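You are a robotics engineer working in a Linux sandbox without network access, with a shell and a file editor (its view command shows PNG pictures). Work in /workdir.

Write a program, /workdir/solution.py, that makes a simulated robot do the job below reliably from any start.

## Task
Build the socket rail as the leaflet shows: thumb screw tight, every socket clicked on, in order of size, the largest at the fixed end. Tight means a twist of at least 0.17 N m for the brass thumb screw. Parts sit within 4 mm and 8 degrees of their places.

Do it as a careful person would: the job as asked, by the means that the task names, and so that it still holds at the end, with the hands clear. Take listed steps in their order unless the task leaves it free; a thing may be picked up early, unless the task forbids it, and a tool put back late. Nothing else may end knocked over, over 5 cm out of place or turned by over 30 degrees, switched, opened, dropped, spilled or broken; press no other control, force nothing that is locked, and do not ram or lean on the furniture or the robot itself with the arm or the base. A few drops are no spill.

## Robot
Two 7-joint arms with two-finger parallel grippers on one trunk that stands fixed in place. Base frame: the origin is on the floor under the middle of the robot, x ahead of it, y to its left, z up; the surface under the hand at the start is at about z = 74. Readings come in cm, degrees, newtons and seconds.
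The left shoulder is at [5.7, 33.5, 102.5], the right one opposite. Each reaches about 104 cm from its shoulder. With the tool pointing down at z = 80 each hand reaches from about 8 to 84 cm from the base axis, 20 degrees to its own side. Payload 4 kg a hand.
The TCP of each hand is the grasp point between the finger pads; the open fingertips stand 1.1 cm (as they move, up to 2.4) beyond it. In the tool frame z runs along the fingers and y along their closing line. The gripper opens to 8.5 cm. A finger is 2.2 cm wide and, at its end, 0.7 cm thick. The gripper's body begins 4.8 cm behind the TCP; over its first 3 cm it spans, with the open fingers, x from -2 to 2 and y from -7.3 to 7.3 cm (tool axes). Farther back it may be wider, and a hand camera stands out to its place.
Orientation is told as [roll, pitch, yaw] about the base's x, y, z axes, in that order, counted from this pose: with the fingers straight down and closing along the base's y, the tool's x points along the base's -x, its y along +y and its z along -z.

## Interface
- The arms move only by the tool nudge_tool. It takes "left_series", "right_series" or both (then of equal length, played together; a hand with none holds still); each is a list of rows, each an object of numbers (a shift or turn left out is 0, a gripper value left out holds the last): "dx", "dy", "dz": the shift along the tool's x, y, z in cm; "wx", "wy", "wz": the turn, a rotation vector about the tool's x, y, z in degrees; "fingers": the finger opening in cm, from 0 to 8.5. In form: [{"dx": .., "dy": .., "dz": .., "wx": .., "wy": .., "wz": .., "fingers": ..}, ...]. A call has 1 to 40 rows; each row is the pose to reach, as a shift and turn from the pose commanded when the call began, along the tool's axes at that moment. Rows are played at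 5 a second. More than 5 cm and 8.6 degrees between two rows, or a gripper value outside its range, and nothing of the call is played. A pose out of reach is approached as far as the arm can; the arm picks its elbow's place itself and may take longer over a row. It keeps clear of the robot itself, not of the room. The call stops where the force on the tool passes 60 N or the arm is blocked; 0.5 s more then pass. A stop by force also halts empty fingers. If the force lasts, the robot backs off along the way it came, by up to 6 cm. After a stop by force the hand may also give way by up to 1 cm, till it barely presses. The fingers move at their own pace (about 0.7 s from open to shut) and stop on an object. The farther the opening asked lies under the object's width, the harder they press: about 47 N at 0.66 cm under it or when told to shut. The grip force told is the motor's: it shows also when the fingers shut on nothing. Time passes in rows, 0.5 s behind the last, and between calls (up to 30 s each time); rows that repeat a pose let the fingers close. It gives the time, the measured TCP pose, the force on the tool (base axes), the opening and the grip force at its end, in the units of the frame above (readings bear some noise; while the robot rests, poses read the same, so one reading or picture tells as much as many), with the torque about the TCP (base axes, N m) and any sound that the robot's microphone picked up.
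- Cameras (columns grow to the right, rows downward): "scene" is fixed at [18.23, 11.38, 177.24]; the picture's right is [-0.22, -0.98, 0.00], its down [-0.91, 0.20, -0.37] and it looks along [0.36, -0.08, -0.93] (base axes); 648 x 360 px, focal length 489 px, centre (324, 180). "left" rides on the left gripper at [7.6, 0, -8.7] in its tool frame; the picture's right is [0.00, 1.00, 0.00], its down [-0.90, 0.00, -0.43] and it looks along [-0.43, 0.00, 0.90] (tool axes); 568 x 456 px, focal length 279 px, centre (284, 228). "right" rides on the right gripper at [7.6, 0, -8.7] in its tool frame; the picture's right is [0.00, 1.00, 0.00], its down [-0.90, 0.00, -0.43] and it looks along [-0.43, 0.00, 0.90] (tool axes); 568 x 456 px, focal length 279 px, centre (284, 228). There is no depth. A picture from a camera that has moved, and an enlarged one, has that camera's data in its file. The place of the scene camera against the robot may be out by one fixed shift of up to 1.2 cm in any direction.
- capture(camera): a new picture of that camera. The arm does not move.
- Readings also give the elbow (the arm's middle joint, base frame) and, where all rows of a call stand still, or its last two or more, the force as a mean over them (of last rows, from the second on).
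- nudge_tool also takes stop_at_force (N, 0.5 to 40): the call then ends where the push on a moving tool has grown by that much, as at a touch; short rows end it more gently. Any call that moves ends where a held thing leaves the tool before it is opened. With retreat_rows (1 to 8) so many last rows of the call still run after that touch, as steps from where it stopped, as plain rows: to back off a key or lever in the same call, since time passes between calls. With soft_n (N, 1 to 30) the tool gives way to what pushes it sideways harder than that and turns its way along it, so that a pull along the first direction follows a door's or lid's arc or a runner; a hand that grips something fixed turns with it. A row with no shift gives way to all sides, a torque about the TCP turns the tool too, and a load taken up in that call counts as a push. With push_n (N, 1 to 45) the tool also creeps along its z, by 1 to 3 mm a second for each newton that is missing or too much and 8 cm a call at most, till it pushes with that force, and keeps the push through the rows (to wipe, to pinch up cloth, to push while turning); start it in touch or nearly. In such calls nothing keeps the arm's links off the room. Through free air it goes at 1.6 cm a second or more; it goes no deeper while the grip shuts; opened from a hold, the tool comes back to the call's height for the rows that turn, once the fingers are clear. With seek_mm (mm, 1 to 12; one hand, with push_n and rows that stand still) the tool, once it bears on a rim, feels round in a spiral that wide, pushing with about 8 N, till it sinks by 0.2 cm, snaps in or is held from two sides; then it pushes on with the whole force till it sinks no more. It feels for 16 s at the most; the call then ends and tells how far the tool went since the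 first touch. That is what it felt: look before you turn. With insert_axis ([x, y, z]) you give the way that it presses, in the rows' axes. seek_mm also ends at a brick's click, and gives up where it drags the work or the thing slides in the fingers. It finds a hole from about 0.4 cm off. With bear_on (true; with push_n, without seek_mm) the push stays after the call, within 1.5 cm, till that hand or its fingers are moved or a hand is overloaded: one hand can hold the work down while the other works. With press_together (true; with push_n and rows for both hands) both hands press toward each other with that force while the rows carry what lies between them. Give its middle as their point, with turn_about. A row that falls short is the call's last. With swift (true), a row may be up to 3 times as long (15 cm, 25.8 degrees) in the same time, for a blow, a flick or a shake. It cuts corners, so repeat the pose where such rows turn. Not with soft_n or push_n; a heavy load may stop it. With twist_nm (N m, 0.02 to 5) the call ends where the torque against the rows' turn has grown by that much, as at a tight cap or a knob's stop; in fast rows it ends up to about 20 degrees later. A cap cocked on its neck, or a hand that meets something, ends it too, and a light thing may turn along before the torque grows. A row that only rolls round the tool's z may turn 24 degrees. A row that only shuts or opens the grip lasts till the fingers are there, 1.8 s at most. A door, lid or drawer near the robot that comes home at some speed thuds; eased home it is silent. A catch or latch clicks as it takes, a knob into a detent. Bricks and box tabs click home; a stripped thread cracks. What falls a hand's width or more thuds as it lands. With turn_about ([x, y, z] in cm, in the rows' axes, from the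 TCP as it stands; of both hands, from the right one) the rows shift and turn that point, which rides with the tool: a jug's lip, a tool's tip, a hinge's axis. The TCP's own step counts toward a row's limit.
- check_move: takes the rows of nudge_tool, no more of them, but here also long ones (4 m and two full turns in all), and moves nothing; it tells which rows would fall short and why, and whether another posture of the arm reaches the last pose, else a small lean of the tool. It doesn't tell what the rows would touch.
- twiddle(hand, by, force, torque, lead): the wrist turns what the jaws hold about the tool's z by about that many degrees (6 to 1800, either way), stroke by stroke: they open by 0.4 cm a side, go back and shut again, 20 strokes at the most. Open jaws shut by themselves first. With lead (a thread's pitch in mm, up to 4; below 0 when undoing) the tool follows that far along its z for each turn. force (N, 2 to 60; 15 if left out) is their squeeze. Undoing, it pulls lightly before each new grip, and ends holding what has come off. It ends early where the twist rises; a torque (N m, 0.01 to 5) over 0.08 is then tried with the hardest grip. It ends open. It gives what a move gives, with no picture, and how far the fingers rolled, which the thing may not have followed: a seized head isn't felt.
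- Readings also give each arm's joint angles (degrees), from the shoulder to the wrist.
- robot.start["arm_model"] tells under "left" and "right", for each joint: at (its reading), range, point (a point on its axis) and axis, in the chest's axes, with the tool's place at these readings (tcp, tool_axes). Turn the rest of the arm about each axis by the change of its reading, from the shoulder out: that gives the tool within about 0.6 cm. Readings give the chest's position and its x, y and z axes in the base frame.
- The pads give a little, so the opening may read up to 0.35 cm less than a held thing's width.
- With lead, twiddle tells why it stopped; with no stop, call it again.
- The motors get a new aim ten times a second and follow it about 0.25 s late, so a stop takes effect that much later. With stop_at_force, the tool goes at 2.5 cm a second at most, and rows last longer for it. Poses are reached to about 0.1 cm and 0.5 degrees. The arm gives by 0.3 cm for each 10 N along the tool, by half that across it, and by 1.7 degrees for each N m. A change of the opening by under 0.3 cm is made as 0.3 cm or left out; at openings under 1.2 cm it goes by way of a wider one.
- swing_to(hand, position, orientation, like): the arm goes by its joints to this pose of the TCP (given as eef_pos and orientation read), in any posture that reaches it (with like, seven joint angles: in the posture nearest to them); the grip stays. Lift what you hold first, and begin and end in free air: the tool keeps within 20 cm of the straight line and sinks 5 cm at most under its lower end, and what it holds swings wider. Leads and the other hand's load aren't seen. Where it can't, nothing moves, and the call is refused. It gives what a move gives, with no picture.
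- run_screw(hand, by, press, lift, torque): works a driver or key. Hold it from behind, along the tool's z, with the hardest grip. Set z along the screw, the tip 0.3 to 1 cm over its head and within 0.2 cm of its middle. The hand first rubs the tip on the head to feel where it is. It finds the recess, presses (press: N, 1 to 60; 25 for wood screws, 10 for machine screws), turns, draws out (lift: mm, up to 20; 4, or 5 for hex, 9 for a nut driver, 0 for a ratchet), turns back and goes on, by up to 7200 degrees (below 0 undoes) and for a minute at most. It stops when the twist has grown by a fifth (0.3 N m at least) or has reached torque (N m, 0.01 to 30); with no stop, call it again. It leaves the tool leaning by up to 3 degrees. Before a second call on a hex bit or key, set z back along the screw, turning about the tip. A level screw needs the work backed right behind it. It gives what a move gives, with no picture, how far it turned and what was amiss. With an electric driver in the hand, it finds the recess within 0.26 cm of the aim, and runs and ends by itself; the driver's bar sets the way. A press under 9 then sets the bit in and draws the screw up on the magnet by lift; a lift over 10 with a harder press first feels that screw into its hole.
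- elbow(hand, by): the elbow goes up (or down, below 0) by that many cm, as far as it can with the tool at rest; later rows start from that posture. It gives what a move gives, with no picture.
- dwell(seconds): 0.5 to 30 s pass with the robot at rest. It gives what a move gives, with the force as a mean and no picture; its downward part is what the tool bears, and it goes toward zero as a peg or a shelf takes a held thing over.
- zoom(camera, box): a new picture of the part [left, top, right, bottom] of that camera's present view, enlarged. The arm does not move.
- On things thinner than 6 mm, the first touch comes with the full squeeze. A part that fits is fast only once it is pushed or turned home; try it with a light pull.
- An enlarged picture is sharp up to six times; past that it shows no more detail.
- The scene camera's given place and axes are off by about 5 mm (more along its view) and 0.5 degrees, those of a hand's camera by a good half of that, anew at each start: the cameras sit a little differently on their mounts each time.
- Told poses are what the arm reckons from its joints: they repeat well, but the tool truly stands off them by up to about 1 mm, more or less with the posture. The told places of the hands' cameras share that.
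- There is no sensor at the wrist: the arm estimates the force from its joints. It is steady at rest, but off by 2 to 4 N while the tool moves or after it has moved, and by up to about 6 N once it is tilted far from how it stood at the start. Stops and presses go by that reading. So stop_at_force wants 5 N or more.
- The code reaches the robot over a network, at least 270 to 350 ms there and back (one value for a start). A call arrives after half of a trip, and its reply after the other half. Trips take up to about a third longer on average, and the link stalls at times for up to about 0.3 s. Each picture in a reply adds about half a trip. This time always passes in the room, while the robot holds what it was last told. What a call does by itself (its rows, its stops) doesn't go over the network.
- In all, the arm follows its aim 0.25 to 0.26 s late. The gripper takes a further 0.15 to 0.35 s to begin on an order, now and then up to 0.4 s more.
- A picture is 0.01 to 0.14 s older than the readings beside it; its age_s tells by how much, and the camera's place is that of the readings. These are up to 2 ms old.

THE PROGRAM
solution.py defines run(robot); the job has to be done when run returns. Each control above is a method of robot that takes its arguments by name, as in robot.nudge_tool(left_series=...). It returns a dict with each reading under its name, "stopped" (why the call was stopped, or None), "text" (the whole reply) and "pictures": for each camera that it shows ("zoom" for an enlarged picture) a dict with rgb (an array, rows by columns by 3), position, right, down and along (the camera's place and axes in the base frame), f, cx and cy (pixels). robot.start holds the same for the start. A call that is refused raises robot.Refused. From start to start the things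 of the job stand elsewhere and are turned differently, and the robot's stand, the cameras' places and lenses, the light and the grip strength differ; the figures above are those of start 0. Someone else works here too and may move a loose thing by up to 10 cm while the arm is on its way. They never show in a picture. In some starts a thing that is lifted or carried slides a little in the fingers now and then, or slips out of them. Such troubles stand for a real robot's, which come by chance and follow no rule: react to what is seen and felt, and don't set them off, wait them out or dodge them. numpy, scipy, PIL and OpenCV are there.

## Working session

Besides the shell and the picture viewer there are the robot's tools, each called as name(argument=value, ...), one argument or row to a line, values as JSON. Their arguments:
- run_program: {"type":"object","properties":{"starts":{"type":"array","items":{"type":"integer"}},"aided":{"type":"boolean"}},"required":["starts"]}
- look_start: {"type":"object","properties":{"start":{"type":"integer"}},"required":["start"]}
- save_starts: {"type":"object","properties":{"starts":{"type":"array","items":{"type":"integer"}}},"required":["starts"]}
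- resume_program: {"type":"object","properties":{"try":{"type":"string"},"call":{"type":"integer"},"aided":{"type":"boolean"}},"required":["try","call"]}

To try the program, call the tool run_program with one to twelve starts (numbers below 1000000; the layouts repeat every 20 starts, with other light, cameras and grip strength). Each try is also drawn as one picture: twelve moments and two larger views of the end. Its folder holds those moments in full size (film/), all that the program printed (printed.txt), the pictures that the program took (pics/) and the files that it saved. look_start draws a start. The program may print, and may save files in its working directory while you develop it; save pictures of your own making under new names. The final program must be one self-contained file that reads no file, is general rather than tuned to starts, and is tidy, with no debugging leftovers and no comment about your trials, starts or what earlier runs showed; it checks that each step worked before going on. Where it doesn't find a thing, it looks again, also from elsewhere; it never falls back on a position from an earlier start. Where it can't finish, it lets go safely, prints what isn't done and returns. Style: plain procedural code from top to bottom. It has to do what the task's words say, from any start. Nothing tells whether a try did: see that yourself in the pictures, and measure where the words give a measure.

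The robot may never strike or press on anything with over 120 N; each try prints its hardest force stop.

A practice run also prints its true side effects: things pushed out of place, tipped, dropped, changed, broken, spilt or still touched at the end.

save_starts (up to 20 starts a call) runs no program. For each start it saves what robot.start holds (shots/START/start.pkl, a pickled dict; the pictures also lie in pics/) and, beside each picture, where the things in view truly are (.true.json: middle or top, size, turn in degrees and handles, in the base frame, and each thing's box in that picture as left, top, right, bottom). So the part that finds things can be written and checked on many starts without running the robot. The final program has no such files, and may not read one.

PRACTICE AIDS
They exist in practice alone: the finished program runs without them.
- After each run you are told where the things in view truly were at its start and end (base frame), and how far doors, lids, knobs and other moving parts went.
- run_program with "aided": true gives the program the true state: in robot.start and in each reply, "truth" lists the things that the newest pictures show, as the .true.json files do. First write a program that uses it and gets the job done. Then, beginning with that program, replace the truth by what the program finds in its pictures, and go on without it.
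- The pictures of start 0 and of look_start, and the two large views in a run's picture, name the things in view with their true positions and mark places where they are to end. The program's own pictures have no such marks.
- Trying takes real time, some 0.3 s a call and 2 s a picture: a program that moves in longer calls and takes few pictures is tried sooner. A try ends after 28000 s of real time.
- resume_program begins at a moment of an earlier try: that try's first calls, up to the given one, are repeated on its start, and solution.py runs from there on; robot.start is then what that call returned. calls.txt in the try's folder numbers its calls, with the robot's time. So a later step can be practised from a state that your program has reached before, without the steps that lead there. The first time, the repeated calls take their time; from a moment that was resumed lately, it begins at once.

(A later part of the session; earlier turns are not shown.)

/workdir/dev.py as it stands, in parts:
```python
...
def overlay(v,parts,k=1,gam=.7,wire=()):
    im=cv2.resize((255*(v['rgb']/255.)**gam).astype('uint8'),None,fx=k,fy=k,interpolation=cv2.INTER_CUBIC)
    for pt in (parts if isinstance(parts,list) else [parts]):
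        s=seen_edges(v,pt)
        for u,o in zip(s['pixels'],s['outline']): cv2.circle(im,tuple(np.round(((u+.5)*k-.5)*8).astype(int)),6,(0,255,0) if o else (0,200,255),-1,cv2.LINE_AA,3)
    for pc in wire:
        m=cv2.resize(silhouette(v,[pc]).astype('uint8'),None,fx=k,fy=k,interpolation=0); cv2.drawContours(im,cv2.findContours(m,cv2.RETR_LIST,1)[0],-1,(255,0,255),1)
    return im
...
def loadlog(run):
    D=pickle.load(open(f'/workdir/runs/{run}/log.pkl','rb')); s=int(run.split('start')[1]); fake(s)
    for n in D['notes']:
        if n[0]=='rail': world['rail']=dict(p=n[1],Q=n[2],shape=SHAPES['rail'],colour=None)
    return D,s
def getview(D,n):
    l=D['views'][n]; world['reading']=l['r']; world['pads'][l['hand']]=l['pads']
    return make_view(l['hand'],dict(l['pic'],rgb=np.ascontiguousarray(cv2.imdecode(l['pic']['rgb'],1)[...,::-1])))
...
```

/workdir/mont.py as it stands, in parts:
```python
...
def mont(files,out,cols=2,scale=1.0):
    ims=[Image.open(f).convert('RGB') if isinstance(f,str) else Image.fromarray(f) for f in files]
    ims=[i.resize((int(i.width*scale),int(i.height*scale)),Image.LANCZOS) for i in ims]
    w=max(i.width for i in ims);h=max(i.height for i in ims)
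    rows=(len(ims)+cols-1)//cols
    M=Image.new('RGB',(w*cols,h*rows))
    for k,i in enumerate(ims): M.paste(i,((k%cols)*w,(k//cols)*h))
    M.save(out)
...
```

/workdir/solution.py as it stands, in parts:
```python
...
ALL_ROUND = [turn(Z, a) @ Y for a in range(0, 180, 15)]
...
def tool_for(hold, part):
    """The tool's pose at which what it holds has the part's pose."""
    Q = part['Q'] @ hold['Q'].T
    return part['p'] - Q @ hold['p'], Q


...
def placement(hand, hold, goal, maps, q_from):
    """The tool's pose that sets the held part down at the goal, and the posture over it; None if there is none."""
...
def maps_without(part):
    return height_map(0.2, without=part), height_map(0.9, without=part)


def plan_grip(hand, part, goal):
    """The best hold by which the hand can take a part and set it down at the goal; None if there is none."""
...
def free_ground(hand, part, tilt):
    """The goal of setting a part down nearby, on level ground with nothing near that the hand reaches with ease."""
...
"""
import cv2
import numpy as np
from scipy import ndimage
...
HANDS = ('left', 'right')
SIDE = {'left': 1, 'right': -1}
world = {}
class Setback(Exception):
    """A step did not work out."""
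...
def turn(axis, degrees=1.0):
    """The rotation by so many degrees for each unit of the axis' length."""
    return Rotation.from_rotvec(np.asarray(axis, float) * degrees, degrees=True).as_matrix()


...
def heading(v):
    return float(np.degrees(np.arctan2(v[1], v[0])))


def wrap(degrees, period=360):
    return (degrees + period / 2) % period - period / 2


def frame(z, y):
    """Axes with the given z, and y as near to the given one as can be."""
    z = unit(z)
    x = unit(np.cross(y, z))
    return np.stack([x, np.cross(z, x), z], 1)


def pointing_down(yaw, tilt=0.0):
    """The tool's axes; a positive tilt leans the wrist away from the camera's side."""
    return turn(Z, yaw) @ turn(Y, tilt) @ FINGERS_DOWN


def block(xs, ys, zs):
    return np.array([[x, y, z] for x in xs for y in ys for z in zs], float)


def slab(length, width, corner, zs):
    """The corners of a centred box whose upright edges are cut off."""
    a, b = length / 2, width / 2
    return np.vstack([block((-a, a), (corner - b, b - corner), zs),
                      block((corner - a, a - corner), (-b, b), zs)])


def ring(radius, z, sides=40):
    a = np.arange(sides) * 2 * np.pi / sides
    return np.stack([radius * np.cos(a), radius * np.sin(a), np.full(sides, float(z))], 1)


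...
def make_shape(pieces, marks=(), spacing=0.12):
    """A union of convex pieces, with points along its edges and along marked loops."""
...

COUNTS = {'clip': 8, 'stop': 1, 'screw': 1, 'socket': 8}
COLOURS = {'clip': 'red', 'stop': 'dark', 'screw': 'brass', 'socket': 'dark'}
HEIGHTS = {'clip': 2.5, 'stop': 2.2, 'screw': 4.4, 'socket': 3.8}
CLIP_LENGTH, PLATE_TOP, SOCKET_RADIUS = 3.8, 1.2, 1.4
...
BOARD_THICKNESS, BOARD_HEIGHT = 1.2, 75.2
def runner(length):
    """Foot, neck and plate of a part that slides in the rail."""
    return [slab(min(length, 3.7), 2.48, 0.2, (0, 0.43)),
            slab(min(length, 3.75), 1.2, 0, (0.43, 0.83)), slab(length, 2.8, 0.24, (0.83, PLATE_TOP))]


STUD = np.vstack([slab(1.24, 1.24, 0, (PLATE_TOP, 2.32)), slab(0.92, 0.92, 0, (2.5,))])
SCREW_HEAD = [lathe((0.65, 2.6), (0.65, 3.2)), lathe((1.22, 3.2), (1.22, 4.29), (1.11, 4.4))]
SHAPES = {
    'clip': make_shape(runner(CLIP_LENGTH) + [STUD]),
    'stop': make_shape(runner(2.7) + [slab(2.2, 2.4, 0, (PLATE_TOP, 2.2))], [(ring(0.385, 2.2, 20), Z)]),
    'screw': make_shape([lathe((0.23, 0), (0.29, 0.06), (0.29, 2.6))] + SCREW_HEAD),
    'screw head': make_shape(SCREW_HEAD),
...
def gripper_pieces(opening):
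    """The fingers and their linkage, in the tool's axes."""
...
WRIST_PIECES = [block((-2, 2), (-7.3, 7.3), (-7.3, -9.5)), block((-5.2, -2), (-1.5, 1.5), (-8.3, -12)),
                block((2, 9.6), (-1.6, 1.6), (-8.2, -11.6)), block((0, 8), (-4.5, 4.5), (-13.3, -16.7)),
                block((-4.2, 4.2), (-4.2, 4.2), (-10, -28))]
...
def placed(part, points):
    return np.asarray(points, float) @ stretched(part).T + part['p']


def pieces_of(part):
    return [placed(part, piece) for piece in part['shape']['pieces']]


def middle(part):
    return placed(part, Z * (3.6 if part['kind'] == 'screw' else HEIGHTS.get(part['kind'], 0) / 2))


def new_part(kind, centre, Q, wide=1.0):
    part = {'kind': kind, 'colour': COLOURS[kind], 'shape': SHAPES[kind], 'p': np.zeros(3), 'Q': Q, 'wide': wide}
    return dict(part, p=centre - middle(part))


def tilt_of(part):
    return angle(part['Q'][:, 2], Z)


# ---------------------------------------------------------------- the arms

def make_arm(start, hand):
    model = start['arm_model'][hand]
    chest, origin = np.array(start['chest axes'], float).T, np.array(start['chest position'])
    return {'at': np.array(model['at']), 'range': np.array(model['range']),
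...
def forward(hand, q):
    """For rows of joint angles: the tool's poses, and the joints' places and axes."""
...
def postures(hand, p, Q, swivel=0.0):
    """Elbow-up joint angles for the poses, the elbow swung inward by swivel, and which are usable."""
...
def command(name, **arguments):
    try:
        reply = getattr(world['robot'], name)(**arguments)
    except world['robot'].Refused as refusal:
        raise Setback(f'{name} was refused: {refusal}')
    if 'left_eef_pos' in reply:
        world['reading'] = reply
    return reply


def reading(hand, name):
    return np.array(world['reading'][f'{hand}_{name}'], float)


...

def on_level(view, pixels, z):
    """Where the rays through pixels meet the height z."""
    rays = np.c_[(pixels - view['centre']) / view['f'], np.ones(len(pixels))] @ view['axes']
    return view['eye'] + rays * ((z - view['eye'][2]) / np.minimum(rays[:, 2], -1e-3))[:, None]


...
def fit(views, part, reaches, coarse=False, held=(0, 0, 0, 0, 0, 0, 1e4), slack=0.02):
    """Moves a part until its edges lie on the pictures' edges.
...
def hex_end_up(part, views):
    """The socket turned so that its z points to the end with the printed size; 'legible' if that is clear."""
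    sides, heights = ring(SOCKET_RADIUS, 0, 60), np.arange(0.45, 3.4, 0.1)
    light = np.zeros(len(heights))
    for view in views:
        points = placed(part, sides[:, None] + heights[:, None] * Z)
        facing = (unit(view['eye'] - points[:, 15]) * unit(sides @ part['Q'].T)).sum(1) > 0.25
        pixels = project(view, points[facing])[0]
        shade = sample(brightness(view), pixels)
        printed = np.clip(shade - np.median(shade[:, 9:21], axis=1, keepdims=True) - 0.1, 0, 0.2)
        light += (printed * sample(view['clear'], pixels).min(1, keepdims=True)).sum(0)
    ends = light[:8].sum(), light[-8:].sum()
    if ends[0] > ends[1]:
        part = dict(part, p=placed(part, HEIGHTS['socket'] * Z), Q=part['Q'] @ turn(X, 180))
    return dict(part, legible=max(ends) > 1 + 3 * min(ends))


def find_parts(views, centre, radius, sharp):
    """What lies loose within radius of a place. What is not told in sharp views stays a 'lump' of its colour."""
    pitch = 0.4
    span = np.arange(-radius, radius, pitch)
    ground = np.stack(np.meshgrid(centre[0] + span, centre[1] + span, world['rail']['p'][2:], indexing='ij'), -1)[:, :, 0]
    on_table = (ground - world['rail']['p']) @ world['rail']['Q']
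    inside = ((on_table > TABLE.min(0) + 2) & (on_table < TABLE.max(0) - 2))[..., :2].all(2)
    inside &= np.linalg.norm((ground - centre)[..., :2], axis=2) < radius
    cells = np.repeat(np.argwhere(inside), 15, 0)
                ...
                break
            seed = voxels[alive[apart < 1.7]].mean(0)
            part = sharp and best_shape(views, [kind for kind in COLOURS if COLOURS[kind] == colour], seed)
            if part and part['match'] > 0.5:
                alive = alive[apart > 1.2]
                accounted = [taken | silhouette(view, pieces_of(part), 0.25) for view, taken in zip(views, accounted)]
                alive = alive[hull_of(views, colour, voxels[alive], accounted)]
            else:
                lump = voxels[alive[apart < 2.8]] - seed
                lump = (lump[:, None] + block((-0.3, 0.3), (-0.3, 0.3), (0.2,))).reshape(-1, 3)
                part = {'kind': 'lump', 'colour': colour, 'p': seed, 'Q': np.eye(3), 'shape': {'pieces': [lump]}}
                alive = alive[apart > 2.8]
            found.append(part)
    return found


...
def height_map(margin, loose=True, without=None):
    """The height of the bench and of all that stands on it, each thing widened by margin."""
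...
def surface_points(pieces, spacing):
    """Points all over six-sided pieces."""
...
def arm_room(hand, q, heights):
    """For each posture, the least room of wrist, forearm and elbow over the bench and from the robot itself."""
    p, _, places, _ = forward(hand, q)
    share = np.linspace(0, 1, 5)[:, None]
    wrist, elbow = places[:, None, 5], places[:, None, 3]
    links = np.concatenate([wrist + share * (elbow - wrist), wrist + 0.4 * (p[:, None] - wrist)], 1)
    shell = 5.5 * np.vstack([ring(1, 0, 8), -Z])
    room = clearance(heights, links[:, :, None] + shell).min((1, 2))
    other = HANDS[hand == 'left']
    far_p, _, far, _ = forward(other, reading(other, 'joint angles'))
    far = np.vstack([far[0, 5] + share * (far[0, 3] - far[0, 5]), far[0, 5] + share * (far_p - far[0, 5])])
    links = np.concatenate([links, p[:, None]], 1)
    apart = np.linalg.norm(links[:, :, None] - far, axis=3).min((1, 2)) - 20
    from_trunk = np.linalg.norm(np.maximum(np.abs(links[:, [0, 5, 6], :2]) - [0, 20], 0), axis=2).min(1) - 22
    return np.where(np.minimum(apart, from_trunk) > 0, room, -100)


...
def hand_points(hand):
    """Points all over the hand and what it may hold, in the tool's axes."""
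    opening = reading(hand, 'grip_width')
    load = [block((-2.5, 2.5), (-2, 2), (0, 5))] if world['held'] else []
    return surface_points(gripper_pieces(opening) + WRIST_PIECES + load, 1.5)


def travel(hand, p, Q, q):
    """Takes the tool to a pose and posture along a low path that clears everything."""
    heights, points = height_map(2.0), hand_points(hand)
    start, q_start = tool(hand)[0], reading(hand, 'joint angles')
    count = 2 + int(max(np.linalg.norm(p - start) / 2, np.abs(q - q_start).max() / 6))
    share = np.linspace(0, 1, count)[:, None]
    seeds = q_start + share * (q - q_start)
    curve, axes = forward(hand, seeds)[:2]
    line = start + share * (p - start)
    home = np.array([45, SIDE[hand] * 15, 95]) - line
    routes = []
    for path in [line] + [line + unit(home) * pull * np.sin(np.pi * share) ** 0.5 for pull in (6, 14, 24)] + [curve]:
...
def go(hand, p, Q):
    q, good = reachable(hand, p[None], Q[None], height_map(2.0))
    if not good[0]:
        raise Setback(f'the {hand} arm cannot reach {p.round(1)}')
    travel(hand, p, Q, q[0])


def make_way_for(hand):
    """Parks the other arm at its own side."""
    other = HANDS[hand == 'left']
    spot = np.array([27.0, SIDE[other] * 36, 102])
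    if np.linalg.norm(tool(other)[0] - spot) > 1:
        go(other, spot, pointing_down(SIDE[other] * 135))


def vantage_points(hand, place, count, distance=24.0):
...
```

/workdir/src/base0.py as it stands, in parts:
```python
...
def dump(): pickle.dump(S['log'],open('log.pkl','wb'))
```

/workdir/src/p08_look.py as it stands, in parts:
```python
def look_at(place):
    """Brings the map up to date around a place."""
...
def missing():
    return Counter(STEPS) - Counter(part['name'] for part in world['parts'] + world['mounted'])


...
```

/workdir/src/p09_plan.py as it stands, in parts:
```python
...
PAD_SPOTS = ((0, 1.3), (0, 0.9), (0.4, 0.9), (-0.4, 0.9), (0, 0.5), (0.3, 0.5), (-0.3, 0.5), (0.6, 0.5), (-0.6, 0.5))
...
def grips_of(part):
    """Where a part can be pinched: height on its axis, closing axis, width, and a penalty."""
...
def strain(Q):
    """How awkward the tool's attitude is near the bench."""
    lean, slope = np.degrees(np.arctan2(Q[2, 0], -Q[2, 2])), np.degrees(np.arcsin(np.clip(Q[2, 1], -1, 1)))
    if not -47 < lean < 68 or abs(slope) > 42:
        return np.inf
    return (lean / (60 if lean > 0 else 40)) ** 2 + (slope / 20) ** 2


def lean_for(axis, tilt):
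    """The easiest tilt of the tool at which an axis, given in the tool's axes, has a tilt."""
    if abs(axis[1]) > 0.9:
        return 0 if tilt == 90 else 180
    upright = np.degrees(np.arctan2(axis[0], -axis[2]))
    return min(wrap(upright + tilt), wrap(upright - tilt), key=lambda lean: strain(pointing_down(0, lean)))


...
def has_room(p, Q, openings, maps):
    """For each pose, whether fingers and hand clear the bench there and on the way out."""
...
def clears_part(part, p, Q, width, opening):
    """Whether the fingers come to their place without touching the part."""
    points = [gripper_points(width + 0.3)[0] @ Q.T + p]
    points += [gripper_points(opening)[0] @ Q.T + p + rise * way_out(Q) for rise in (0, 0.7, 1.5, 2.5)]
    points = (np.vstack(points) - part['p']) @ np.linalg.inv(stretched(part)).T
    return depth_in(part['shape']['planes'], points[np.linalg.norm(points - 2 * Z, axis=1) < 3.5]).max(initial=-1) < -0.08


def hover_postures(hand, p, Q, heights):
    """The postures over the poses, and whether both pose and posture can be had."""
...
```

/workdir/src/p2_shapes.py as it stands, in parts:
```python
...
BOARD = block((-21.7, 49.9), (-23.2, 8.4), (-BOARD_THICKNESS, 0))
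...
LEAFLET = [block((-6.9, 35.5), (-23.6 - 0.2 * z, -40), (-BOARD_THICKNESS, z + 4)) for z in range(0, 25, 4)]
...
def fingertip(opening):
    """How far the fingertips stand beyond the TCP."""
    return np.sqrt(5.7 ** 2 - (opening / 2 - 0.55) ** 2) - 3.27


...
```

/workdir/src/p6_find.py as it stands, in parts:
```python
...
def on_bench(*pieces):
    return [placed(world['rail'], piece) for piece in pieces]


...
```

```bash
        make_handy(part, hand)
    raise Setback(f'the {name} does not come to lie well')


E
cat > src/p11_mount.py <<'E'
# ---------------------------------------------------------------- the steps of the leaflet

def in_rail_axes(part):
    return relative(part, world['rail']['p'], world['rail']['Q'])


def on_track(part):
    """Whether a clip or the stop stands lengthwise on the loading block or in the slot."""
    local = in_rail_axes(part)
    x, y, z = local['p']
    return (part['kind'] in ('clip', 'stop') and -5.5 < x < RAIL_LENGTH and abs(y) < 0.7 and abs(z - RAIL_FLOOR) < 0.3
            and tilt_of(part) < 6 and abs(local['Q'][0, 0]) > 0.94)


def clear_rail(spared):
    """Takes whatever lies loose on the rail or on its loading block away."""
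    for part in list(world['parts']):
        x, y, _ = np.vstack(pieces_of(in_rail_axes(part))).T
        if part['kind'] != 'lump' and not spared(part) and ((-7 < x) & (x < RAIL_LENGTH + 2) & (abs(y) < 2.3)).any():
            if any(part is other for other in world['parts']):
                make_handy(part, hand_for(part['p']))


def confirm(hand, part, tolerance):
    """Enters a part as mounted if it shows at its place."""
    seen = refit(hand, part)
    if not seen or distance(seen['p'], part['p']) > tolerance:
        raise Setback(f'the {part["name"]} does not show at its place')
    world['mounted'].append(seen)


def slide(hand, part, x, overrun):
    """Slides a part that is on the track to the place x along the rail, and returns it as it should then stand."""
    rail = world['rail']
    along = rail['Q'][:, 0]
    width = 1.24 if part['kind'] == 'clip' else 2.4
    Q = pointing_down(heading(along) + 180 * (hand == 'right'))
    part = dict(part, shape=SHAPES[part['kind'] + ' top'], Q=frame(Z, part['Q'][:, 1] * np.sign(part['Q'][:, 0] @ along)))
    p, Q = part['p'] + (1.35 + fingertip(width)) * Z, part['Q'] @ rail['Q'].T @ Q
    q, good = hover_postures(hand, p[None], Q[None], height_map(0.9))
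    if not good[0]:
        raise Setback(f'the {hand} hand does not reach the {part["name"]}')
    hold = grasp(part, dict(relative(part, p, Q), hand=hand, width=width, opening=width + 1.3, posture=q[0]))
    level = carried(hold, *tool(hand))['p'][2] - rail['p'][2]
    start = in_rail_axes(part)['p'][0]
    for station in [start] + [s for s in (2.5, 12, 22) if start < s < x - 2] + [x + overrun]:
        p, Q = tool_for(hold, dict(part, p=placed(rail, [station, 0, level]), Q=rail['Q']))
        if nudge(hand, p, Q, stop_at_force=15)['stopped']:
            break
    reached = in_rail_axes(carried(hold, *tool(hand)))['p'][0]
    if not overrun and abs(reached - x) < 0.4:
        settle(hand, p, Q)
    part = dict(part, p=placed(rail, [reached, 0, RAIL_FLOOR]), Q=rail['Q'])
    world['place'] = middle(part)
    let_go(hand, width + 1.0)
    if abs(reached - x) > 0.3:
        raise Setback(f'the {part["name"]} stuck {x - reached:.1f} cm before its place')
    set_fingers(hand, 8.5)
    return part


def mount_runner(name):
    """Sets a clip or the stop on the loading block and slides it to its place."""
    rail = world['rail']
    along = rail['Q'][:, 0]
    clear_rail(lambda part: part['name'] == name and on_track(part))
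    if not any(map(on_track, loose(name))):
        goal = {'spots': [placed(rail, [-3.1, 0, RAIL_FLOOR])], 'tilt': 0, 'along': along,
                'yaws': heading(along) + np.arange(0, 360, 90)}
        fetch(name, 'right', goal)
        set_down(goal)
    part = max(filter(on_track, loose(name)), key=lambda part: part['p'] @ along)
    place = RAIL_LENGTH - CLIP_LENGTH * (len(world['mounted']) + 0.5) if name == 'clip' else THREAD_AT
    shoulder = world['arms']['right']['point'][1]
    farthest = max(x for x in range(35) if distance(placed(rail, x * X)[:2], shoulder[:2]) < 68)
    hand = 'right' if place < farthest else 'left'
    if hand == 'left' and in_rail_axes(part)['p'][0] < farthest - 6:
        moved = slide('right', part, farthest - 3, 0)
        forget(part)
        part = moved
        world['parts'].insert(0, part)
    moved = slide(hand, part, place, 0.25 * (name == 'clip'))
    forget(part)
    confirm(hand, moved, 0.3)


def mount_screw(name):
    """Drops the thumb screw through the stop into the thread, and turns it tight."""
    hand, stop = 'right', world['mounted'][-1]
    floor = stop['p']

    def in_stop(part):
        return part['name'] == name and distance(part['p'], floor) < 0.8 and tilt_of(part) < 12

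    clear_rail(in_stop)
    if not any(map(in_stop, loose(name))):
        goal = {'spots': [floor], 'tilt': 0, 'yaws': range(0, 360, 15)}
        fetch(name, hand, goal)
        p, Q = carry_to(goal)
        screw = carried(world['held'], p, Q)
        world['place'] = middle(screw)
        refit_held(hand)
        axis = carried(world['held'], *tool(hand))['Q'][:, 2]
        upright = turn(unit(np.cross(axis, Z)), angle(axis, Z)) @ tool(hand)[1]
        p = floor + (HEIGHTS['stop'] + 0.3) * Z - upright @ world['held']['p']
        nudge(hand, p + Z, upright, stop_at_force=10)
        settle(hand, p, upright)
        command('nudge_tool', **{hand + '_series': [{'dz': 0}] * 3}, push_n=8, seek_mm=4, insert_axis=(-Z @ upright).tolist())
        screw = carried(world['held'], *tool(hand))
        if not in_stop(screw):
            raise Setback('the screw did not go into the stop')
        world['parts'].insert(0, dict(screw, p=floor, Q=np.eye(3)))
        let_go(hand, 4.0)
    screw = next(filter(in_stop, loose(name)))
    Q = pointing_down(heading(world['rail']['Q'][:, 0]) + 180)
    p = screw['p'] + (3.25 + fingertip(2.44)) * Z
    q, good = hover_postures(hand, p[None], Q[None], height_map(0.9))
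    if not good[0]:
        raise Setback('the hand does not reach the screw')
    grasp(screw, dict(relative(screw, p, Q), hand=hand, width=2.44, opening=3.8, posture=q[0]))
    tight = 0
    for _ in range(6):
        reply = command('twiddle', hand=hand, by=900, force=20, torque=0.3, lead=1)
        tight = tight + 1 if 'torque asked for' in reply['text'] else 0
        if tight == 2:
            break
    let_go(hand, 4.0)
    if tight < 2:
        raise Setback('the screw does not come tight')
    set_fingers(hand, 8.5)
    forget(screw)
    confirm(hand, dict(screw, p=floor - THREAD_DEPTH * Z, Q=np.eye(3)), 0.3)


def push(hand, force, degrees=0.0, about=(0, 0, 0)):
    """Pushes along the tool's z, turning about the vertical through a point of the tool."""
    axis = Z @ tool(hand)[1]
    rows = [dict(zip(('wx', 'wy', 'wz'), (axis * degrees * share).tolist())) for share in (0.5, 1, 1, 1, 1)]
    return command('nudge_tool', **{hand + '_series': rows}, push_n=force, turn_about=list(map(float, about)))


def set_on_stud(hand, index, yaw):
    """Lowers the held socket on its stud and turns it until the square drops in. Returns what was heard."""
    for _ in range(3):
        clip = world['mounted'][index]
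        seat = placed(clip, PLATE_TOP * Z)
        Q = pointing_down(yaw)
        over = seat + 5.0 * Z - Q @ world['held']['p']
        go(hand, over - 3.0 * Q[:, 0], Q)
        clip = world['mounted'][index] = refit(hand, clip, world['mounted'][10:] + [carried(world['held'], *tool(hand))]) or clip
        seat = placed(clip, PLATE_TOP * Z)
        nudge(hand, over + 5 * world['rail']['Q'][:, 1], Q)
        refit_held(hand)
        hold = world['held']
        if angle(hold['Q'][:, 2], -Z) > 10:
            raise Setback(f'the {hold["name"]} has turned in the fingers')
        socket = dict(hold, p=seat + 1.7 * Z, Q=frame(Z, pointing_down(yaw - 40) @ hold['Q'][:, 1]))
        p, Q = tool_for(hold, socket)
        nudge(hand, p + 3.3 * Z, Q)
        nudge(hand, p, Q, stop_at_force=10)
        settle(hand, p, Q)
        text = nudge(hand, p - 1.2 * Z, Q, step=0.3, stop_at_force=6)['text']
        first = None
        for degrees in [0] + [6] * 15:
            text += push(hand, 8, degrees, hold['p'])['text']
            height = carried(hold, *tool(hand))['p'][2] - seat[2]
            first = height if first is None else first
            if height < max(0.8, min(first, 1.4) - 0.22):
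                return text + push(hand, 10, -degrees / 2, hold['p'])['text']
        nudge(hand, tool(hand)[0] + 4 * Z)
    raise Setback(f'the {world["held"]["name"]} does not drop over its stud')


def mount_socket(name):
    """Sets a socket on its stud and presses it down until it clicks."""
    index = len(world['mounted']) - 10
    seat = placed(world['mounted'][index], PLATE_TOP * Z)
    hand = 'left' if seat[1] > -6 else 'right'
    yaw = heading(world['rail']['Q'][:, 0]) + 180 * (hand == 'right')
    width = SOCKET_WIDTHS[index]

    def on_stud(part):
        return part['name'] == name and distance(part['p'], seat) < 0.9 and tilt_of(part) < 8

    clear_rail(on_stud)
    text = ''
    if not any(map(on_stud, loose(name))):
        fetch(name, hand, {'spots': [seat], 'tilt': 0, 'yaws': [yaw], 'strain': 0.01, 'pad spots': [(0, 0.5)],
                           'grips': [(2.9, y, width, 0) for y in ALL_ROUND]})
        world['place'] = seat + 2 * Z
        text = set_on_stud(hand, index, yaw)
        socket = carried(world['held'], *tool(hand))
        nudge(hand, tool(hand)[0] + 0.25 * Z)
        world['parts'].insert(0, dict(socket, Q=np.eye(3)))
        world['held'] = None
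        set_fingers(hand, width + 0.5)
        nudge(hand, tool(hand)[0] + 3 * Z, stop_at_force=20)
    socket = loose(name)[0]
    seat = np.r_[socket['p'][:2], placed(world['mounted'][index], PLATE_TOP * Z)[2]]
    opening = width - 1.1
    top = seat + (HEIGHTS['socket'] + fingertip(opening)) * Z
    make_way_for(hand)
    if distance(tool(hand)[0], top) > 4:
        go(hand, top + 2.5 * Z, pointing_down(yaw))
    set_fingers(hand, opening)
    nudge(hand, top + 1.5 * Z, pointing_down(yaw), stop_at_force=10)
    text += nudge(hand, top, pointing_down(yaw), step=0.3, stop_at_force=8)['text']
    for force in (15, 25, 35, 45):
        if 'snap' not in text:
            text += push(hand, force)['text']
    proud = tool(hand)[0][2] - top[2]
    nudge(hand, top + 6 * Z, pointing_down(yaw))
    if 'snap' not in text or abs(proud) > 0.3:
        raise Setback(f'the {name} did not click home')
    set_fingers(hand, 8.5)
    forget(socket)
    confirm(hand, dict(socket, p=seat, Q=np.eye(3)), 0.3)


E
cat > src/p12_run.py <<'E'
# ---------------------------------------------------------------- the job

def make_safe():
    """Sets down what is held and draws the working hand up from the bench."""
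    if world['held']:
        hand = world['held']['hand']
        try:
            nudge(hand, tool(hand)[0] + 4 * Z, stop_at_force=20)
            part = carried(world['held'], *tool(hand))
            set_down(free_ground(hand, part, 0 if tilt_of(part) < 45 and part['kind'] != 'screw' else 90))
        except Setback:
            if world['held']:
                nudge(hand, tool(hand)[0] - 15 * Z, stop_at_force=6)
            world['held'] = None
    for hand in HANDS:
        if tool(hand)[0][2] < BOARD_HEIGHT + 9:
            let_go(hand, reading(hand, 'grip_width') + 0.8)


def attempt(name):
    """Tries a step of the leaflet until it is done; tells whether it is."""
    mount = {'clip': mount_runner, 'stop': mount_runner, 'screw': mount_screw}.get(name, mount_socket)
    for retry in range(8):
        try:
            if retry:
                make_safe()
                look_at(world['place'])
            if retry or missing():
                take_stock()
            mount(name)
            return True
        except Setback as setback:
            print(f'{name}: {setback}')
    return False


def run(robot):
    world.clear()
    world.update(robot=robot, reading=robot.start, rail=None, parts=[], mounted=[], held=None,
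                 arms={hand: make_arm(robot.start, hand) for hand in HANDS},
                 pads={hand: {'p': np.zeros(3), 'Q': np.eye(3)} for hand in HANDS})
    world['parked'] = {hand: reading(hand, 'joint angles') for hand in HANDS}
    try:
        for hand in HANDS:
            make_way_for(hand)
            calibrate_camera(hand)
        locate_rail()
        world['place'] = world['rail']['p']
        for name in STEPS:
            if not attempt(name):
                break
        make_safe()
        for hand in HANDS:
            make_way_for(hand)
    except Setback as setback:
        print(setback)
    left = STEPS[len(world['mounted']):]
    print('Not mounted: ' + ', '.join(left) if left else 'The socket rail is built.')
E
cat > src/x_log.py <<'E'


import pickle as _pk, time as _tm, traceback as _tb
np.set_printoptions(precision=2,suppress=True,linewidth=170)
_LOG=[]; _NOTES=[]; _TXT=[]; _DEPTH=[0]
def _say(*a): _TXT.append(' '*_DEPTH[0]+' '.join(map(str,a)))
def _light(p):
    if isinstance(p,dict): return {k:_light(v) for k,v in p.items() if k not in('views','rgb','soft','maps','clear') and (k!='shape' or p.get('kind')=='lump')}|({'shape_name':next((n for n in SHAPES if SHAPES[n] is p['shape']),None)} if 'shape' in p else {})
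    if isinstance(p,(list,tuple)): return [_light(x) for x in p]
    if callable(p): return None
    return p
def _state(): return _light({k:v for k,v in world.items() if k in('rail','parts','mounted','held','parked','pads','place')})|{'reading':{k:x for k,x in world['reading'].items() if k not in('pictures','text','truth','arm_model')}}
def _d(x):
    if isinstance(x,dict) and 'kind' in x: return f"<{x['name']} {middle(x)} t{angle(x['Q'][:,2],Z):.0f} m{x.get('match',0):.2f}/{x.get('detail',0):.2f}"+(f" {x['hand']} w{x['width']:.2f} o{x['opening']:.1f} c{x.get('cost',0):.1f}" if 'hand' in x else '')+'>'
    if isinstance(x,dict): return '{tilt %s}'%x['tilt'] if 'tilt' in x else '{}'
    if isinstance(x,np.ndarray) and x.ndim==2: return 'Q'
    if isinstance(x,(list,tuple)): return '['+' '.join(map(_d,x[:3]))+']'
    return '' if callable(x) else str(x)
_mv=make_view
def make_view(hand,picture):
    v=_mv(hand,picture)
    pic=dict(picture); pic['rgb']=cv2.imencode('.jpg',picture['rgb'][...,::-1],[1,96,cv2.IMWRITE_JPEG_SAMPLING_FACTOR,cv2.IMWRITE_JPEG_SAMPLING_FACTOR_444])[1]
    v['n']=len(_LOG); _say('view',v['n'])
    _LOG.append(dict(hand=hand,pic=pic,r={k:x for k,x in world['reading'].items() if k not in('pictures','text','truth','arm_model')},pads={k:world['pads'][hand][k] for k in 'pQ'}))
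    return v
_cmd=command; _N=[0]
def command(name,**k):
    _N[0]+=1
    try: return _cmd(name,**k)
    finally:
        r=world['reading']; h=k.get('hand') or ('left' if 'left_series' in k else 'right')
        if name not in('zoom','capture') and (name!='swing_to' or r.get('stopped') or 'heard' in r['text']):
            ex=[l[:110] for l in r['text'].split('\n') if any(w in l for w in('heard','stopped','rolled','went since'))]
            _say(f'#{_N[0]}',name[:5],h[0],{a:b for a,b in k.items() if a in('stop_at_force','push_n','seek_mm')} or '',reading(h,'eef_pos'),reading(h,'orientation'),'F',reading(h,'ft_force'),'Mz',reading(h,'moment')[2],'w',reading(h,'grip_width'),*ex)
def _wrap(name):
    f=globals()[name]
    def g(*a,**k):
        _say(f'> {name} #{_N[0]}',*map(_d,a)); _DEPTH[0]+=1; rec=dict(f=name,a=_light(a) if name!='survey' else None,v0=len(_LOG),n=_N[0],state=_state()); _NOTES.append(rec); t=_tm.process_time()
        try:
            r=f(*a,**k); rec['r']=_light(r); rec['after']=_state()
            if name=='refit_held': _say('= held',_d(world['held']),world['held']['p'],'axis',world['held']['Q'][:,2],'was',rec['state']['held']['p'],rec['state']['held']['Q'][:,2])
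            elif name=='look_at': _say('=',*[_d(p) for p in world['parts'] if distance(middle(p)[:2],a[0][:2])<6])
            elif name=='locate_rail': _say('= rail',world['rail']['p'],heading(world['rail']['Q'][:,0]),world['rail']['match'],world['rail']['give'])
            elif name=='refit': _say('=',_d(r),r and r['p']-a[1]['p'])
            elif name in('plan_grip',): _say('=',_d(r),'%.1fs'%(_tm.process_time()-t))
            return r
        except Setback as e: rec['e']=str(e); _say('!!',e); raise
        finally: _DEPTH[0]-=1; rec['v1']=len(_LOG)
    globals()[name]=g
for _n in 'look_at survey take_stock locate_rail refit refit_held plan_grip grasp set_down make_handy slide mount_runner mount_screw mount_socket set_on_stud make_safe confirm'.split(): _wrap(_n)
_run=run
def run(robot):
    try: _run(robot)
    except Exception: print(_tb.format_exc()[-900:])
    finally:
        _pk.dump(dict(views=_LOG,notes=_NOTES),open('log.pkl','wb')); open('trace.txt','w').write('\n'.join(_TXT)+'\n')
        print('calls',_N[0],'views',len(_LOG),'cpu',round(_tm.process_time()))
E
cat > exp.sh <<'E'
#!/bin/bash
cat src/p[0-9]*.py src/x_log.py $@ > solution.py
E
python3 - <<'E'
s=open('/workdir/dev.py').read()
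s=s.replace("parts=[],mounted=[],held=None)","parts=[],mounted=[],held=None,rail=None); world['parked']={h:reading(h,'joint angles') for h in HANDS}")
s=s.replace("list(COUNTS)","list(COLOURS)")
s+='''def heavy(p):
    if isinstance(p,dict):
        p={k:heavy(v) for k,v in p.items()}
        if p.get('shape_name'): p['shape']=SHAPES[p['shape_name']]
        return p
    return [heavy(x) for x in p] if isinstance(p,list) else p
def load(run):
    D=pickle.load(open(f'/workdir/runs/{run}/log.pkl','rb')); fake(int(run.split('start')[1])); return D
def restore(rec,key='state'): world.update(heavy(rec[key])); return heavy(rec['a'])
'''
open('/workdir/dev.py','w').write(s)
E
./exp.sh && python3 -c "
exec(open('solution.py').read()); print('ok')"
```

```text
bash: git: command not found
bash: git: command not found
bash: git: command not found
bash: git: command not found
bash: git: command not found
bash: git: command not found
bash: git: command not found
bash: git: command not found
bash: git: command not found
Traceback (most recent call last):
  File "<stdin>", line 4, in <module>
  File "<stdin>", line 3, in sub
FileNotFoundError: [Errno 2] No such file or directory: 'src/p01_geom.py'
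sed: can't read src/p01_geom.py: No such file or directory
sed: can't read src/p01_geom.py: No such file or directory
Traceback (most recent call last):
  File "<string>", line 2, in <module>
    exec(open('solution.py').read()); print('ok')
    ~~~~^^^^^^^^^^^^^^^^^^^^^^^^^^^^
  File "<string>", line 97, in <module>
NameError: name 'turn' is not defined
```

```bash
cd /workdir && mkdir -p bak && cp -r src bak/src_a && cd src && cat p8_look.py p08_look.py > tmp && rm p8_look.py && mv tmp p08_look.py && for i in 1 2 3 4 5 6 7; do f=$(ls p${i}_*.py); mv $f p0${f#p}; done; cd .. && cat > ed.py <<'E'
def sub(f,a,b):
    import glob
    f=glob.glob(f'/workdir/src/{f}*')[0]
    s=open(f).read(); assert s.count(a)==1,(f,a,s.count(a)); open(f,'w').write(s.replace(a,b))
def redef(f,name,text):
    import glob,re
    f=glob.glob(f'/workdir/src/{f}*')[0]
    s=open(f).read(); m=re.search(r'^def '+name+r'\(.*?(?=^\S|\Z)',s,re.S|re.M); 
    i=s.index('def '+name+'(') if s.startswith('def '+name+'(') else s.index('\ndef '+name+'(')+1
    m=re.compile(r'\n(?=\S)').search(s,i); j=m.end() if m else len(s)
    open(f,'w').write(s[:i]+(text.strip('\n')+'\n\n\n' if text else '')+s[j:])
E
python3 - <<'E'
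from ed import *
sub('p01','import cv2\n','from collections import Counter\nfrom functools import lru_cache\n\nimport cv2\n')
sub('p01','''def wrap(degrees''','''def distance(a, b):
    return float(np.linalg.norm(a - b))


def wrap(degrees''')
sub('p02','''COUNTS = {'clip': 8, 'stop': 1, 'screw': 1, 'socket': 8}
''','''SOCKET_WIDTHS = np.array([3.5, 3.23, 3.085, 2.9, 2.665, 2.48, 2.35, 2.22])
STEPS = ['clip'] * 8 + ['stop', 'screw'] + [f'socket {size}' for size in (24, 22, 21, 19, 17, 15, 13, 10)]
''')
sub('p02','''SHAPES = {
    'clip': make_shape(runner(CLIP_LENGTH) + [STUD]),
    'stop': make_shape(runner(2.7) + [slab(2.2, 2.4, 0, (PLATE_TOP, 2.2))], [(ring(0.385, 2.2, 20), Z)]),
''','''CLIP, STOP = runner(CLIP_LENGTH) + [STUD], runner(2.7) + [slab(2.2, 2.4, 0, (PLATE_TOP, 2.2))]
STOP_HOLE = [(ring(0.385, 2.2, 20), Z)]
SHAPES = {
    'clip': make_shape(CLIP),
    'clip top': make_shape(CLIP[2:]),
    'stop': make_shape(STOP, STOP_HOLE),
    'stop top': make_shape(STOP[2:], STOP_HOLE),
''')
redef('p02','new_part','''
def new_part(kind, centre, Q, wide=1.0):
    part = {'kind': kind, 'name': kind, 'colour': COLOURS[kind], 'shape': SHAPES[kind], 'p': 0, 'Q': Q, 'wide': wide}
    return dict(part, p=centre - middle(part))


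def carried(part, p, Q):
    """A part that is given in the axes p, Q, in the base frame."""
    return dict(part, p=p + Q @ part['p'], Q=Q @ part['Q'])


def relative(part, p, Q):
    return dict(part, p=(part['p'] - p) @ Q, Q=Q.T @ part['Q'])
''')
sub('p03','''        world['reading'] = reply
    return reply
''','''        world['reading'] = reply
    held = world['held']
    if held and abs(reading(held['hand'], 'grip_width') - held['width']) > 0.4:
        world['held'] = None
        raise Setback(f'the {held["name"]} slipped out of the fingers')
    return reply
''')
redef('p04','on_level','')
sub('p06','''                lump = voxels[alive[apart < 2.8]] - seed
                lump = (lump[:, None] + block((-0.3, 0.3), (-0.3, 0.3), (0.2,))).reshape(-1, 3)
                part = {'kind': 'lump', 'colour': colour, 'p': seed, 'Q': np.eye(3), 'shape': {'pieces': [lump]}}
                alive = alive[apart > 2.8]
''','''                part = new_lump(colour, seed, voxels[alive[apart < 2.8]], (apart < 2.8).sum() * pitch ** 3)
                alive = alive[apart > 2.8]
''')
sub('p06','''def find_parts(''','''def new_lump(colour, centre, points, volume):
    """Something of a colour whose kind and pose are not known."""
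    points = ((points - centre)[:, None] + block((-0.3, 0.3), (-0.3, 0.3), (0.2,))).reshape(-1, 3)
    return {'kind': 'lump', 'name': 'lump', 'colour': colour, 'p': centre, 'Q': np.eye(3),
            'shape': {'pieces': [points]}, 'volume': volume}


def find_parts(''')
redef('p06','sharpen','''
def sharpen(part):
    """A roughly posed part, fitted closely to the edges in its views; a lump if that stays in doubt."""
    kind, views = part['kind'], part['views']
    starts = [part]
    if kind == 'screw':
        level = frame(part['Q'][:, 2] * [1, 1, 0] + 1e-6 * X, Z)
        starts += [new_part(kind, middle(part), turn(Z, a + b) @ level) for a in (0, 180) for b in (-14, 0, 14)]
        starts = [dict(start, colour=None) for start in starts]
    held = (0, 0, 0, 0, 0, 0, 0 if kind == 'socket' else 1e4)
    part = max((fit(views, start, [0.3, 0.25, 0.2, 0.15, 0.12, 0.1, 0.08, 0.08], held=held, slack=0.03)
                for start in starts), key=lambda t: t['match'])
    sure = part['match'] > 0.5
    if kind == 'socket':
        part, legible = hex_end_up(part, views)
        misfit = np.abs(SOCKET_WIDTHS - 2 * SOCKET_RADIUS * part['wide'])
        part.update(name=STEPS[10 + misfit.argmin()], wide=SOCKET_WIDTHS[misfit.argmin()] / (2 * SOCKET_RADIUS))
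        sure = sure and legible and misfit.min() < 0.055
    if not sure:
        return new_lump(COLOURS[kind], middle(part), np.vstack(pieces_of(part)), 10)
    z = Z if tilt_of(part) < 4 else part['Q'][:, 2]
    y = part['Q'][:, 1] if kind in ('clip', 'stop') else np.cross(Z, z) + 1e-3 * Y
    return dict(new_part(kind, middle(part), frame(z, y), part['wide']), name=part['name'], match=part['match'])
''')
sub('p06','''printed size; 'legible' if that is clear."""''','''printed size, and whether that is clear."""''')
sub('p06','''    return dict(part, legible=max(ends) > 1 + 3 * min(ends))''','''    return part, max(ends) > 1 + 3 * min(ends)''')
sub('p07','''forward(other, reading(other, 'joint angles'))''','''forward(other, world['parked'][other])''')
sub('p07','''    opening = reading(hand, 'grip_width')
    load = [block((-2.5, 2.5), (-2, 2), (0, 5))] if world['held'] else []
    return surface_points(gripper_pieces(opening) + WRIST_PIECES + load, 1.5)
''','''    points = surface_points(gripper_pieces(reading(hand, 'grip_width')) + WRIST_PIECES, 1.5)
    return np.vstack([points] + (pieces_of(world['held']) if world['held'] else []))
''')
sub('p07','''    heights, points = height_map(2.0), hand_points(hand)
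    start,''','''    heights, points = np.maximum(height_map(2.0), BOARD_HEIGHT + 2.8), hand_points(hand)
    start,''')
sub('p07','''        go(other, spot, pointing_down(SIDE[other] * 135))
''','''        go(other, spot, pointing_down(SIDE[other] * 135))
        world['parked'][other] = reading(other, 'joint angles')
''')
E
ls src; ./exp.sh && python3 -c "
exec(open('solution.py').read()); print('ok')"
cat > t18.py <<'E'
# dry planning on the parts found in runs 012
exec(open('dev.py').read())
def park():
    for h in HANDS:
        world['parked'][h]=postures(h,np.array([[27.,SIDE[h]*36,102]]),pointing_down(SIDE[h]*135)[None])[0][0]
for run in sys.argv[1:]:
    f=f'runs/{run}/parts.pkl'
    D,s=loadlog(run)
    if not os.path.exists(f):
        for n in D['notes']:
            if n[0]!='look': continue
            V=[getview(D,i) for i in n[2]]
            look_from_around=lambda *a: V
            look_at(n[1])
        pickle.dump(world['parts'],open(f,'wb'))
    world['parts']=[p for p in pickle.load(open(f,'rb')) if p['kind']!='lump']; park(); print(run,missing())
    rail=world['rail']; along=rail['Q'][:,0]
    for p in sorted(world['parts'],key=lambda p:p['name']):
        t=time.time(); out=None
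        if p['kind']=='socket': goals=[('direct',{'spots':[placed(rail,[25,0,1.9])],'tilt':0,'yaws':[90],'strain':.01,'pad spots':[(0,.5)],'grips':[(2.9,y,2.8*p['wide'],0) for y in ALL_ROUND]})]+[(t_,free_ground('left',p,t_)) for t_ in (0,90)]; hs=['left','right']
        elif p['kind']=='screw': goals=[('direct',{'spots':[placed(rail,[1.45,0,.7])],'tilt':0,'yaws':range(0,360,15)}),(90,free_ground('right',p,90))]; hs=['right','left']
        else: goals=[('direct',{'spots':[placed(rail,[-3.1,0,.7])],'tilt':0,'along':along,'yaws':heading(along)+np.arange(0,360,90)})]+[(t_,free_ground('right',p,t_)) for t_ in (0,15,30,90)]; hs=['right','left']
        for g,goal in goals:
            for h in hs[:1 if g=='direct' else 2]:
                hold=plan_grip(h,p,goal)
                if hold: break
            if hold: break
        if hold:
            P,Q=tool_for(hold,p); pl=placement(h,hold,goal,maps_without(p),hold['posture'])
            out=f"{g} {h} w{hold['width']:.2f} o{hold['opening']-hold['width']:.1f} c{hold['cost']:.1f} lean {np.degrees(np.arctan2(Q[2,0],-Q[2,2])):.0f} slope {np.degrees(np.arcsin(Q[2,1])):.0f} -> {pl[0][:2].round()} {np.degrees(np.arctan2(pl[1][2,0],-pl[1][2,2])):.0f}"
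        print(f"  {p['name']:9s} {middle(p)[:2].round()} t{tilt_of(p):.0f}",out,'%.1fs'%(time.time()-t))
E
python3 t18.py 012_start19
```

```text
base0.py
kin0.py
p01_geom.py
p02_shapes.py
p03_arm.py
p04_view.py
p05_fit.py
p06_find.py
p07_move.py
p08_look.py
p09_plan.py
p10_carry.py
p11_mount.py
p12_run.py
x_log.py
ok
012_start19 Counter()
  clip      [ 74. -35.] t31 direct right w1.24 o1.3 c0.7 lean 28 slope 14 -> [ 54. -15.] 0 0.2s
  clip      [ 61. -28.] t0 direct right w1.24 o1.3 c-0.3 lean 0 slope 0 -> [ 54. -15.] 0 0.2s
  clip      [ 68. -24.] t0 direct right w1.24 o1.3 c-0.1 lean 0 slope 0 -> [ 54. -15.] 0 0.2s
  clip      [ 81. -23.] t124 None 0.4s
  clip      [ 60. -14.] t0 direct right w1.24 o1.3 c-0.2 lean 0 slope 0 -> [ 54. -15.] 0 0.2s
  clip      [69. -2.] t0 direct right w1.24 o1.3 c-0.2 lean 0 slope 0 -> [ 54. -15.] 0 0.1s
  clip      [59.  5.] t0 direct right w1.24 o1.3 c-0.2 lean 0 slope 0 -> [ 54. -15.] 0 0.2s
  clip      [64. 12.] t0 direct right w1.24 o1.3 c0.7 lean 15 slope 0 -> [ 54. -15.] 15 0.1s
  screw     [ 53. -32.] t90 90 right w0.58 o0.6 c4.8 lean -0 slope -30 -> [ 52. -37.] 0 0.6s
  socket 10 [73. 25.] t90 0 left w2.22 o1.3 c1.5 lean -30 slope 0 -> [53. 30.] 60 0.3s
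  socket 13 [60. 11.] t90 0 left w2.35 o1.3 c1.5 lean -30 slope -0 -> [40. 10.] 60 0.3s
  socket 15 [73. 18.] t90 90 left w2.48 o1.3 c0.1 lean 0 slope 0 -> [60. 43.] 0 0.5s
  socket 17 [61. 36.] t90 0 left w2.67 o1.3 c1.3 lean -30 slope -0 -> [59. 35.] 60 0.3s
  socket 19 [62. 20.] t0 direct left w2.90 o1.3 c-0.3 lean 0 slope 0 -> [54. 13.] 0 0.1s
  socket 21 [67. 40.] t70 0 left w3.08 o1.3 c0.4 lean 55 slope 0 -> [67. 43.] -15 0.3s
  socket 22 [71. 12.] t0 direct left w3.23 o1.3 c-0.3 lean 0 slope 0 -> [54. 13.] 0 0.1s
  socket 24 [60. 28.] t0 direct left w3.50 o1.3 c-0.3 lean 0 slope 0 -> [54. 13.] 0 0.1s
  stop      [ 55. -23.] t0 direct right w2.40 o1.3 c-0.2 lean 0 slope 0 -> [ 54. -15.] 0 0.2s
```

```bash
cd /workdir && cat > t19.py <<'E'
exec(open('t18.py').read().split('for run in')[0])
D,s=loadlog('012_start19'); world['parts']=[p for p in pickle.load(open('runs/012_start19/parts.pkl','rb')) if p['kind']!='lump']; park()
p=[p for p in world['parts'] if p['kind']=='clip' and tilt_of(p)>100][0]
print(p['Q'],middle(p),np.vstack(pieces_of(p))[:,2].min())
maps=maps_without(p)
for height,axis,width,pen in grips_of(p):
    for deg in range(0,360,15):
        for sign in (1,-1):
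            Q=p['Q']@frame(turn(axis,deg)@-Z,sign*axis)
            if strain(Q)<9:
                c=placed(p,height*Z); r=hover_postures('right',(c-1.5*Q[:,2])[None],Q[None],maps[1])[1][0]
                if r:
                    ok=[(has_room((P:=c-Q@[sh,0,fingertip(width)-d])[None],Q[None],(width,width+.6),maps)[0],clears_part(p,P,Q,width,width+.6)) for sh,d in PAD_SPOTS]
                    print(width,axis,deg,sign,Q[:,2],round(strain(Q),1),[lean_for((p['Q'].T@Q)[2],t).round() for t in (30,90)],''.join('.rcB'[a+2*b] for a,b in ok))
E
python3 t19.py
```

```text
[[-0.06  0.56  0.83]
 [ 1.    0.03  0.05]
 [ 0.01  0.83 -0.56]] [ 81.44 -23.37  75.18] 74.03291867340559
1.24 [1. 0. 0.] 180 -1 [ 0.83  0.05 -0.56] 0.9 [np.float64(-150.0), np.float64(-90.0)] .........
1.24 [1. 0. 0.] 195 1 [ 0.65  0.04 -0.75] 1.1 [np.float64(-135.0), np.float64(-75.0)] .........
1.24 [1. 0. 0.] 195 -1 [ 0.65  0.04 -0.75] 0.5 [np.float64(-165.0), np.float64(-105.0)] .........
1.24 [1. 0. 0.] 210 1 [ 0.44  0.03 -0.9 ] 0.4 [np.float64(-120.0), np.float64(-60.0)] .........
1.24 [1. 0. 0.] 210 -1 [ 0.44  0.03 -0.9 ] 0.2 [np.float64(-180.0), np.float64(60.0)] .........
3.8 [1. 0. 0.] 180 -1 [ 0.83  0.05 -0.56] 0.9 [np.float64(-150.0), np.float64(-90.0)] ccccccccc
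3.8 [1. 0. 0.] 195 1 [ 0.65  0.04 -0.75] 1.1 [np.float64(-135.0), np.float64(-75.0)] ccccccccc
3.8 [1. 0. 0.] 195 -1 [ 0.65  0.04 -0.75] 0.5 [np.float64(-165.0), np.float64(-105.0)] ccccccccc
3.8 [1. 0. 0.] 210 1 [ 0.44  0.03 -0.9 ] 0.4 [np.float64(-120.0), np.float64(-60.0)] ccccccccc
3.8 [1. 0. 0.] 210 -1 [ 0.44  0.03 -0.9 ] 0.2 [np.float64(-180.0), np.float64(60.0)] ccccccccc
```

```bash
cd /workdir && cat > t20.py <<'E'
exec(open('t18.py').read().split('for run in')[0])
D,s=loadlog('012_start19'); print(world['rail']['p'])
n=min([n for n in D['notes'] if n[0]=='look'],key=lambda n:np.linalg.norm(n[1][:2]-[81,-23]))
sv=[n for n in D['notes'] if n[0]=='survey'][0][1]
V=[getview(D,i) for i in n[2]+[sv[5]]]
mont([overlay(v,[],wire=on_bench(LEAFLET[0],BOARD)) for v in V],'m1.png',2,1)
E
python3 t20.py
```

```text
[ 54.26 -12.23  75.3 ]
```

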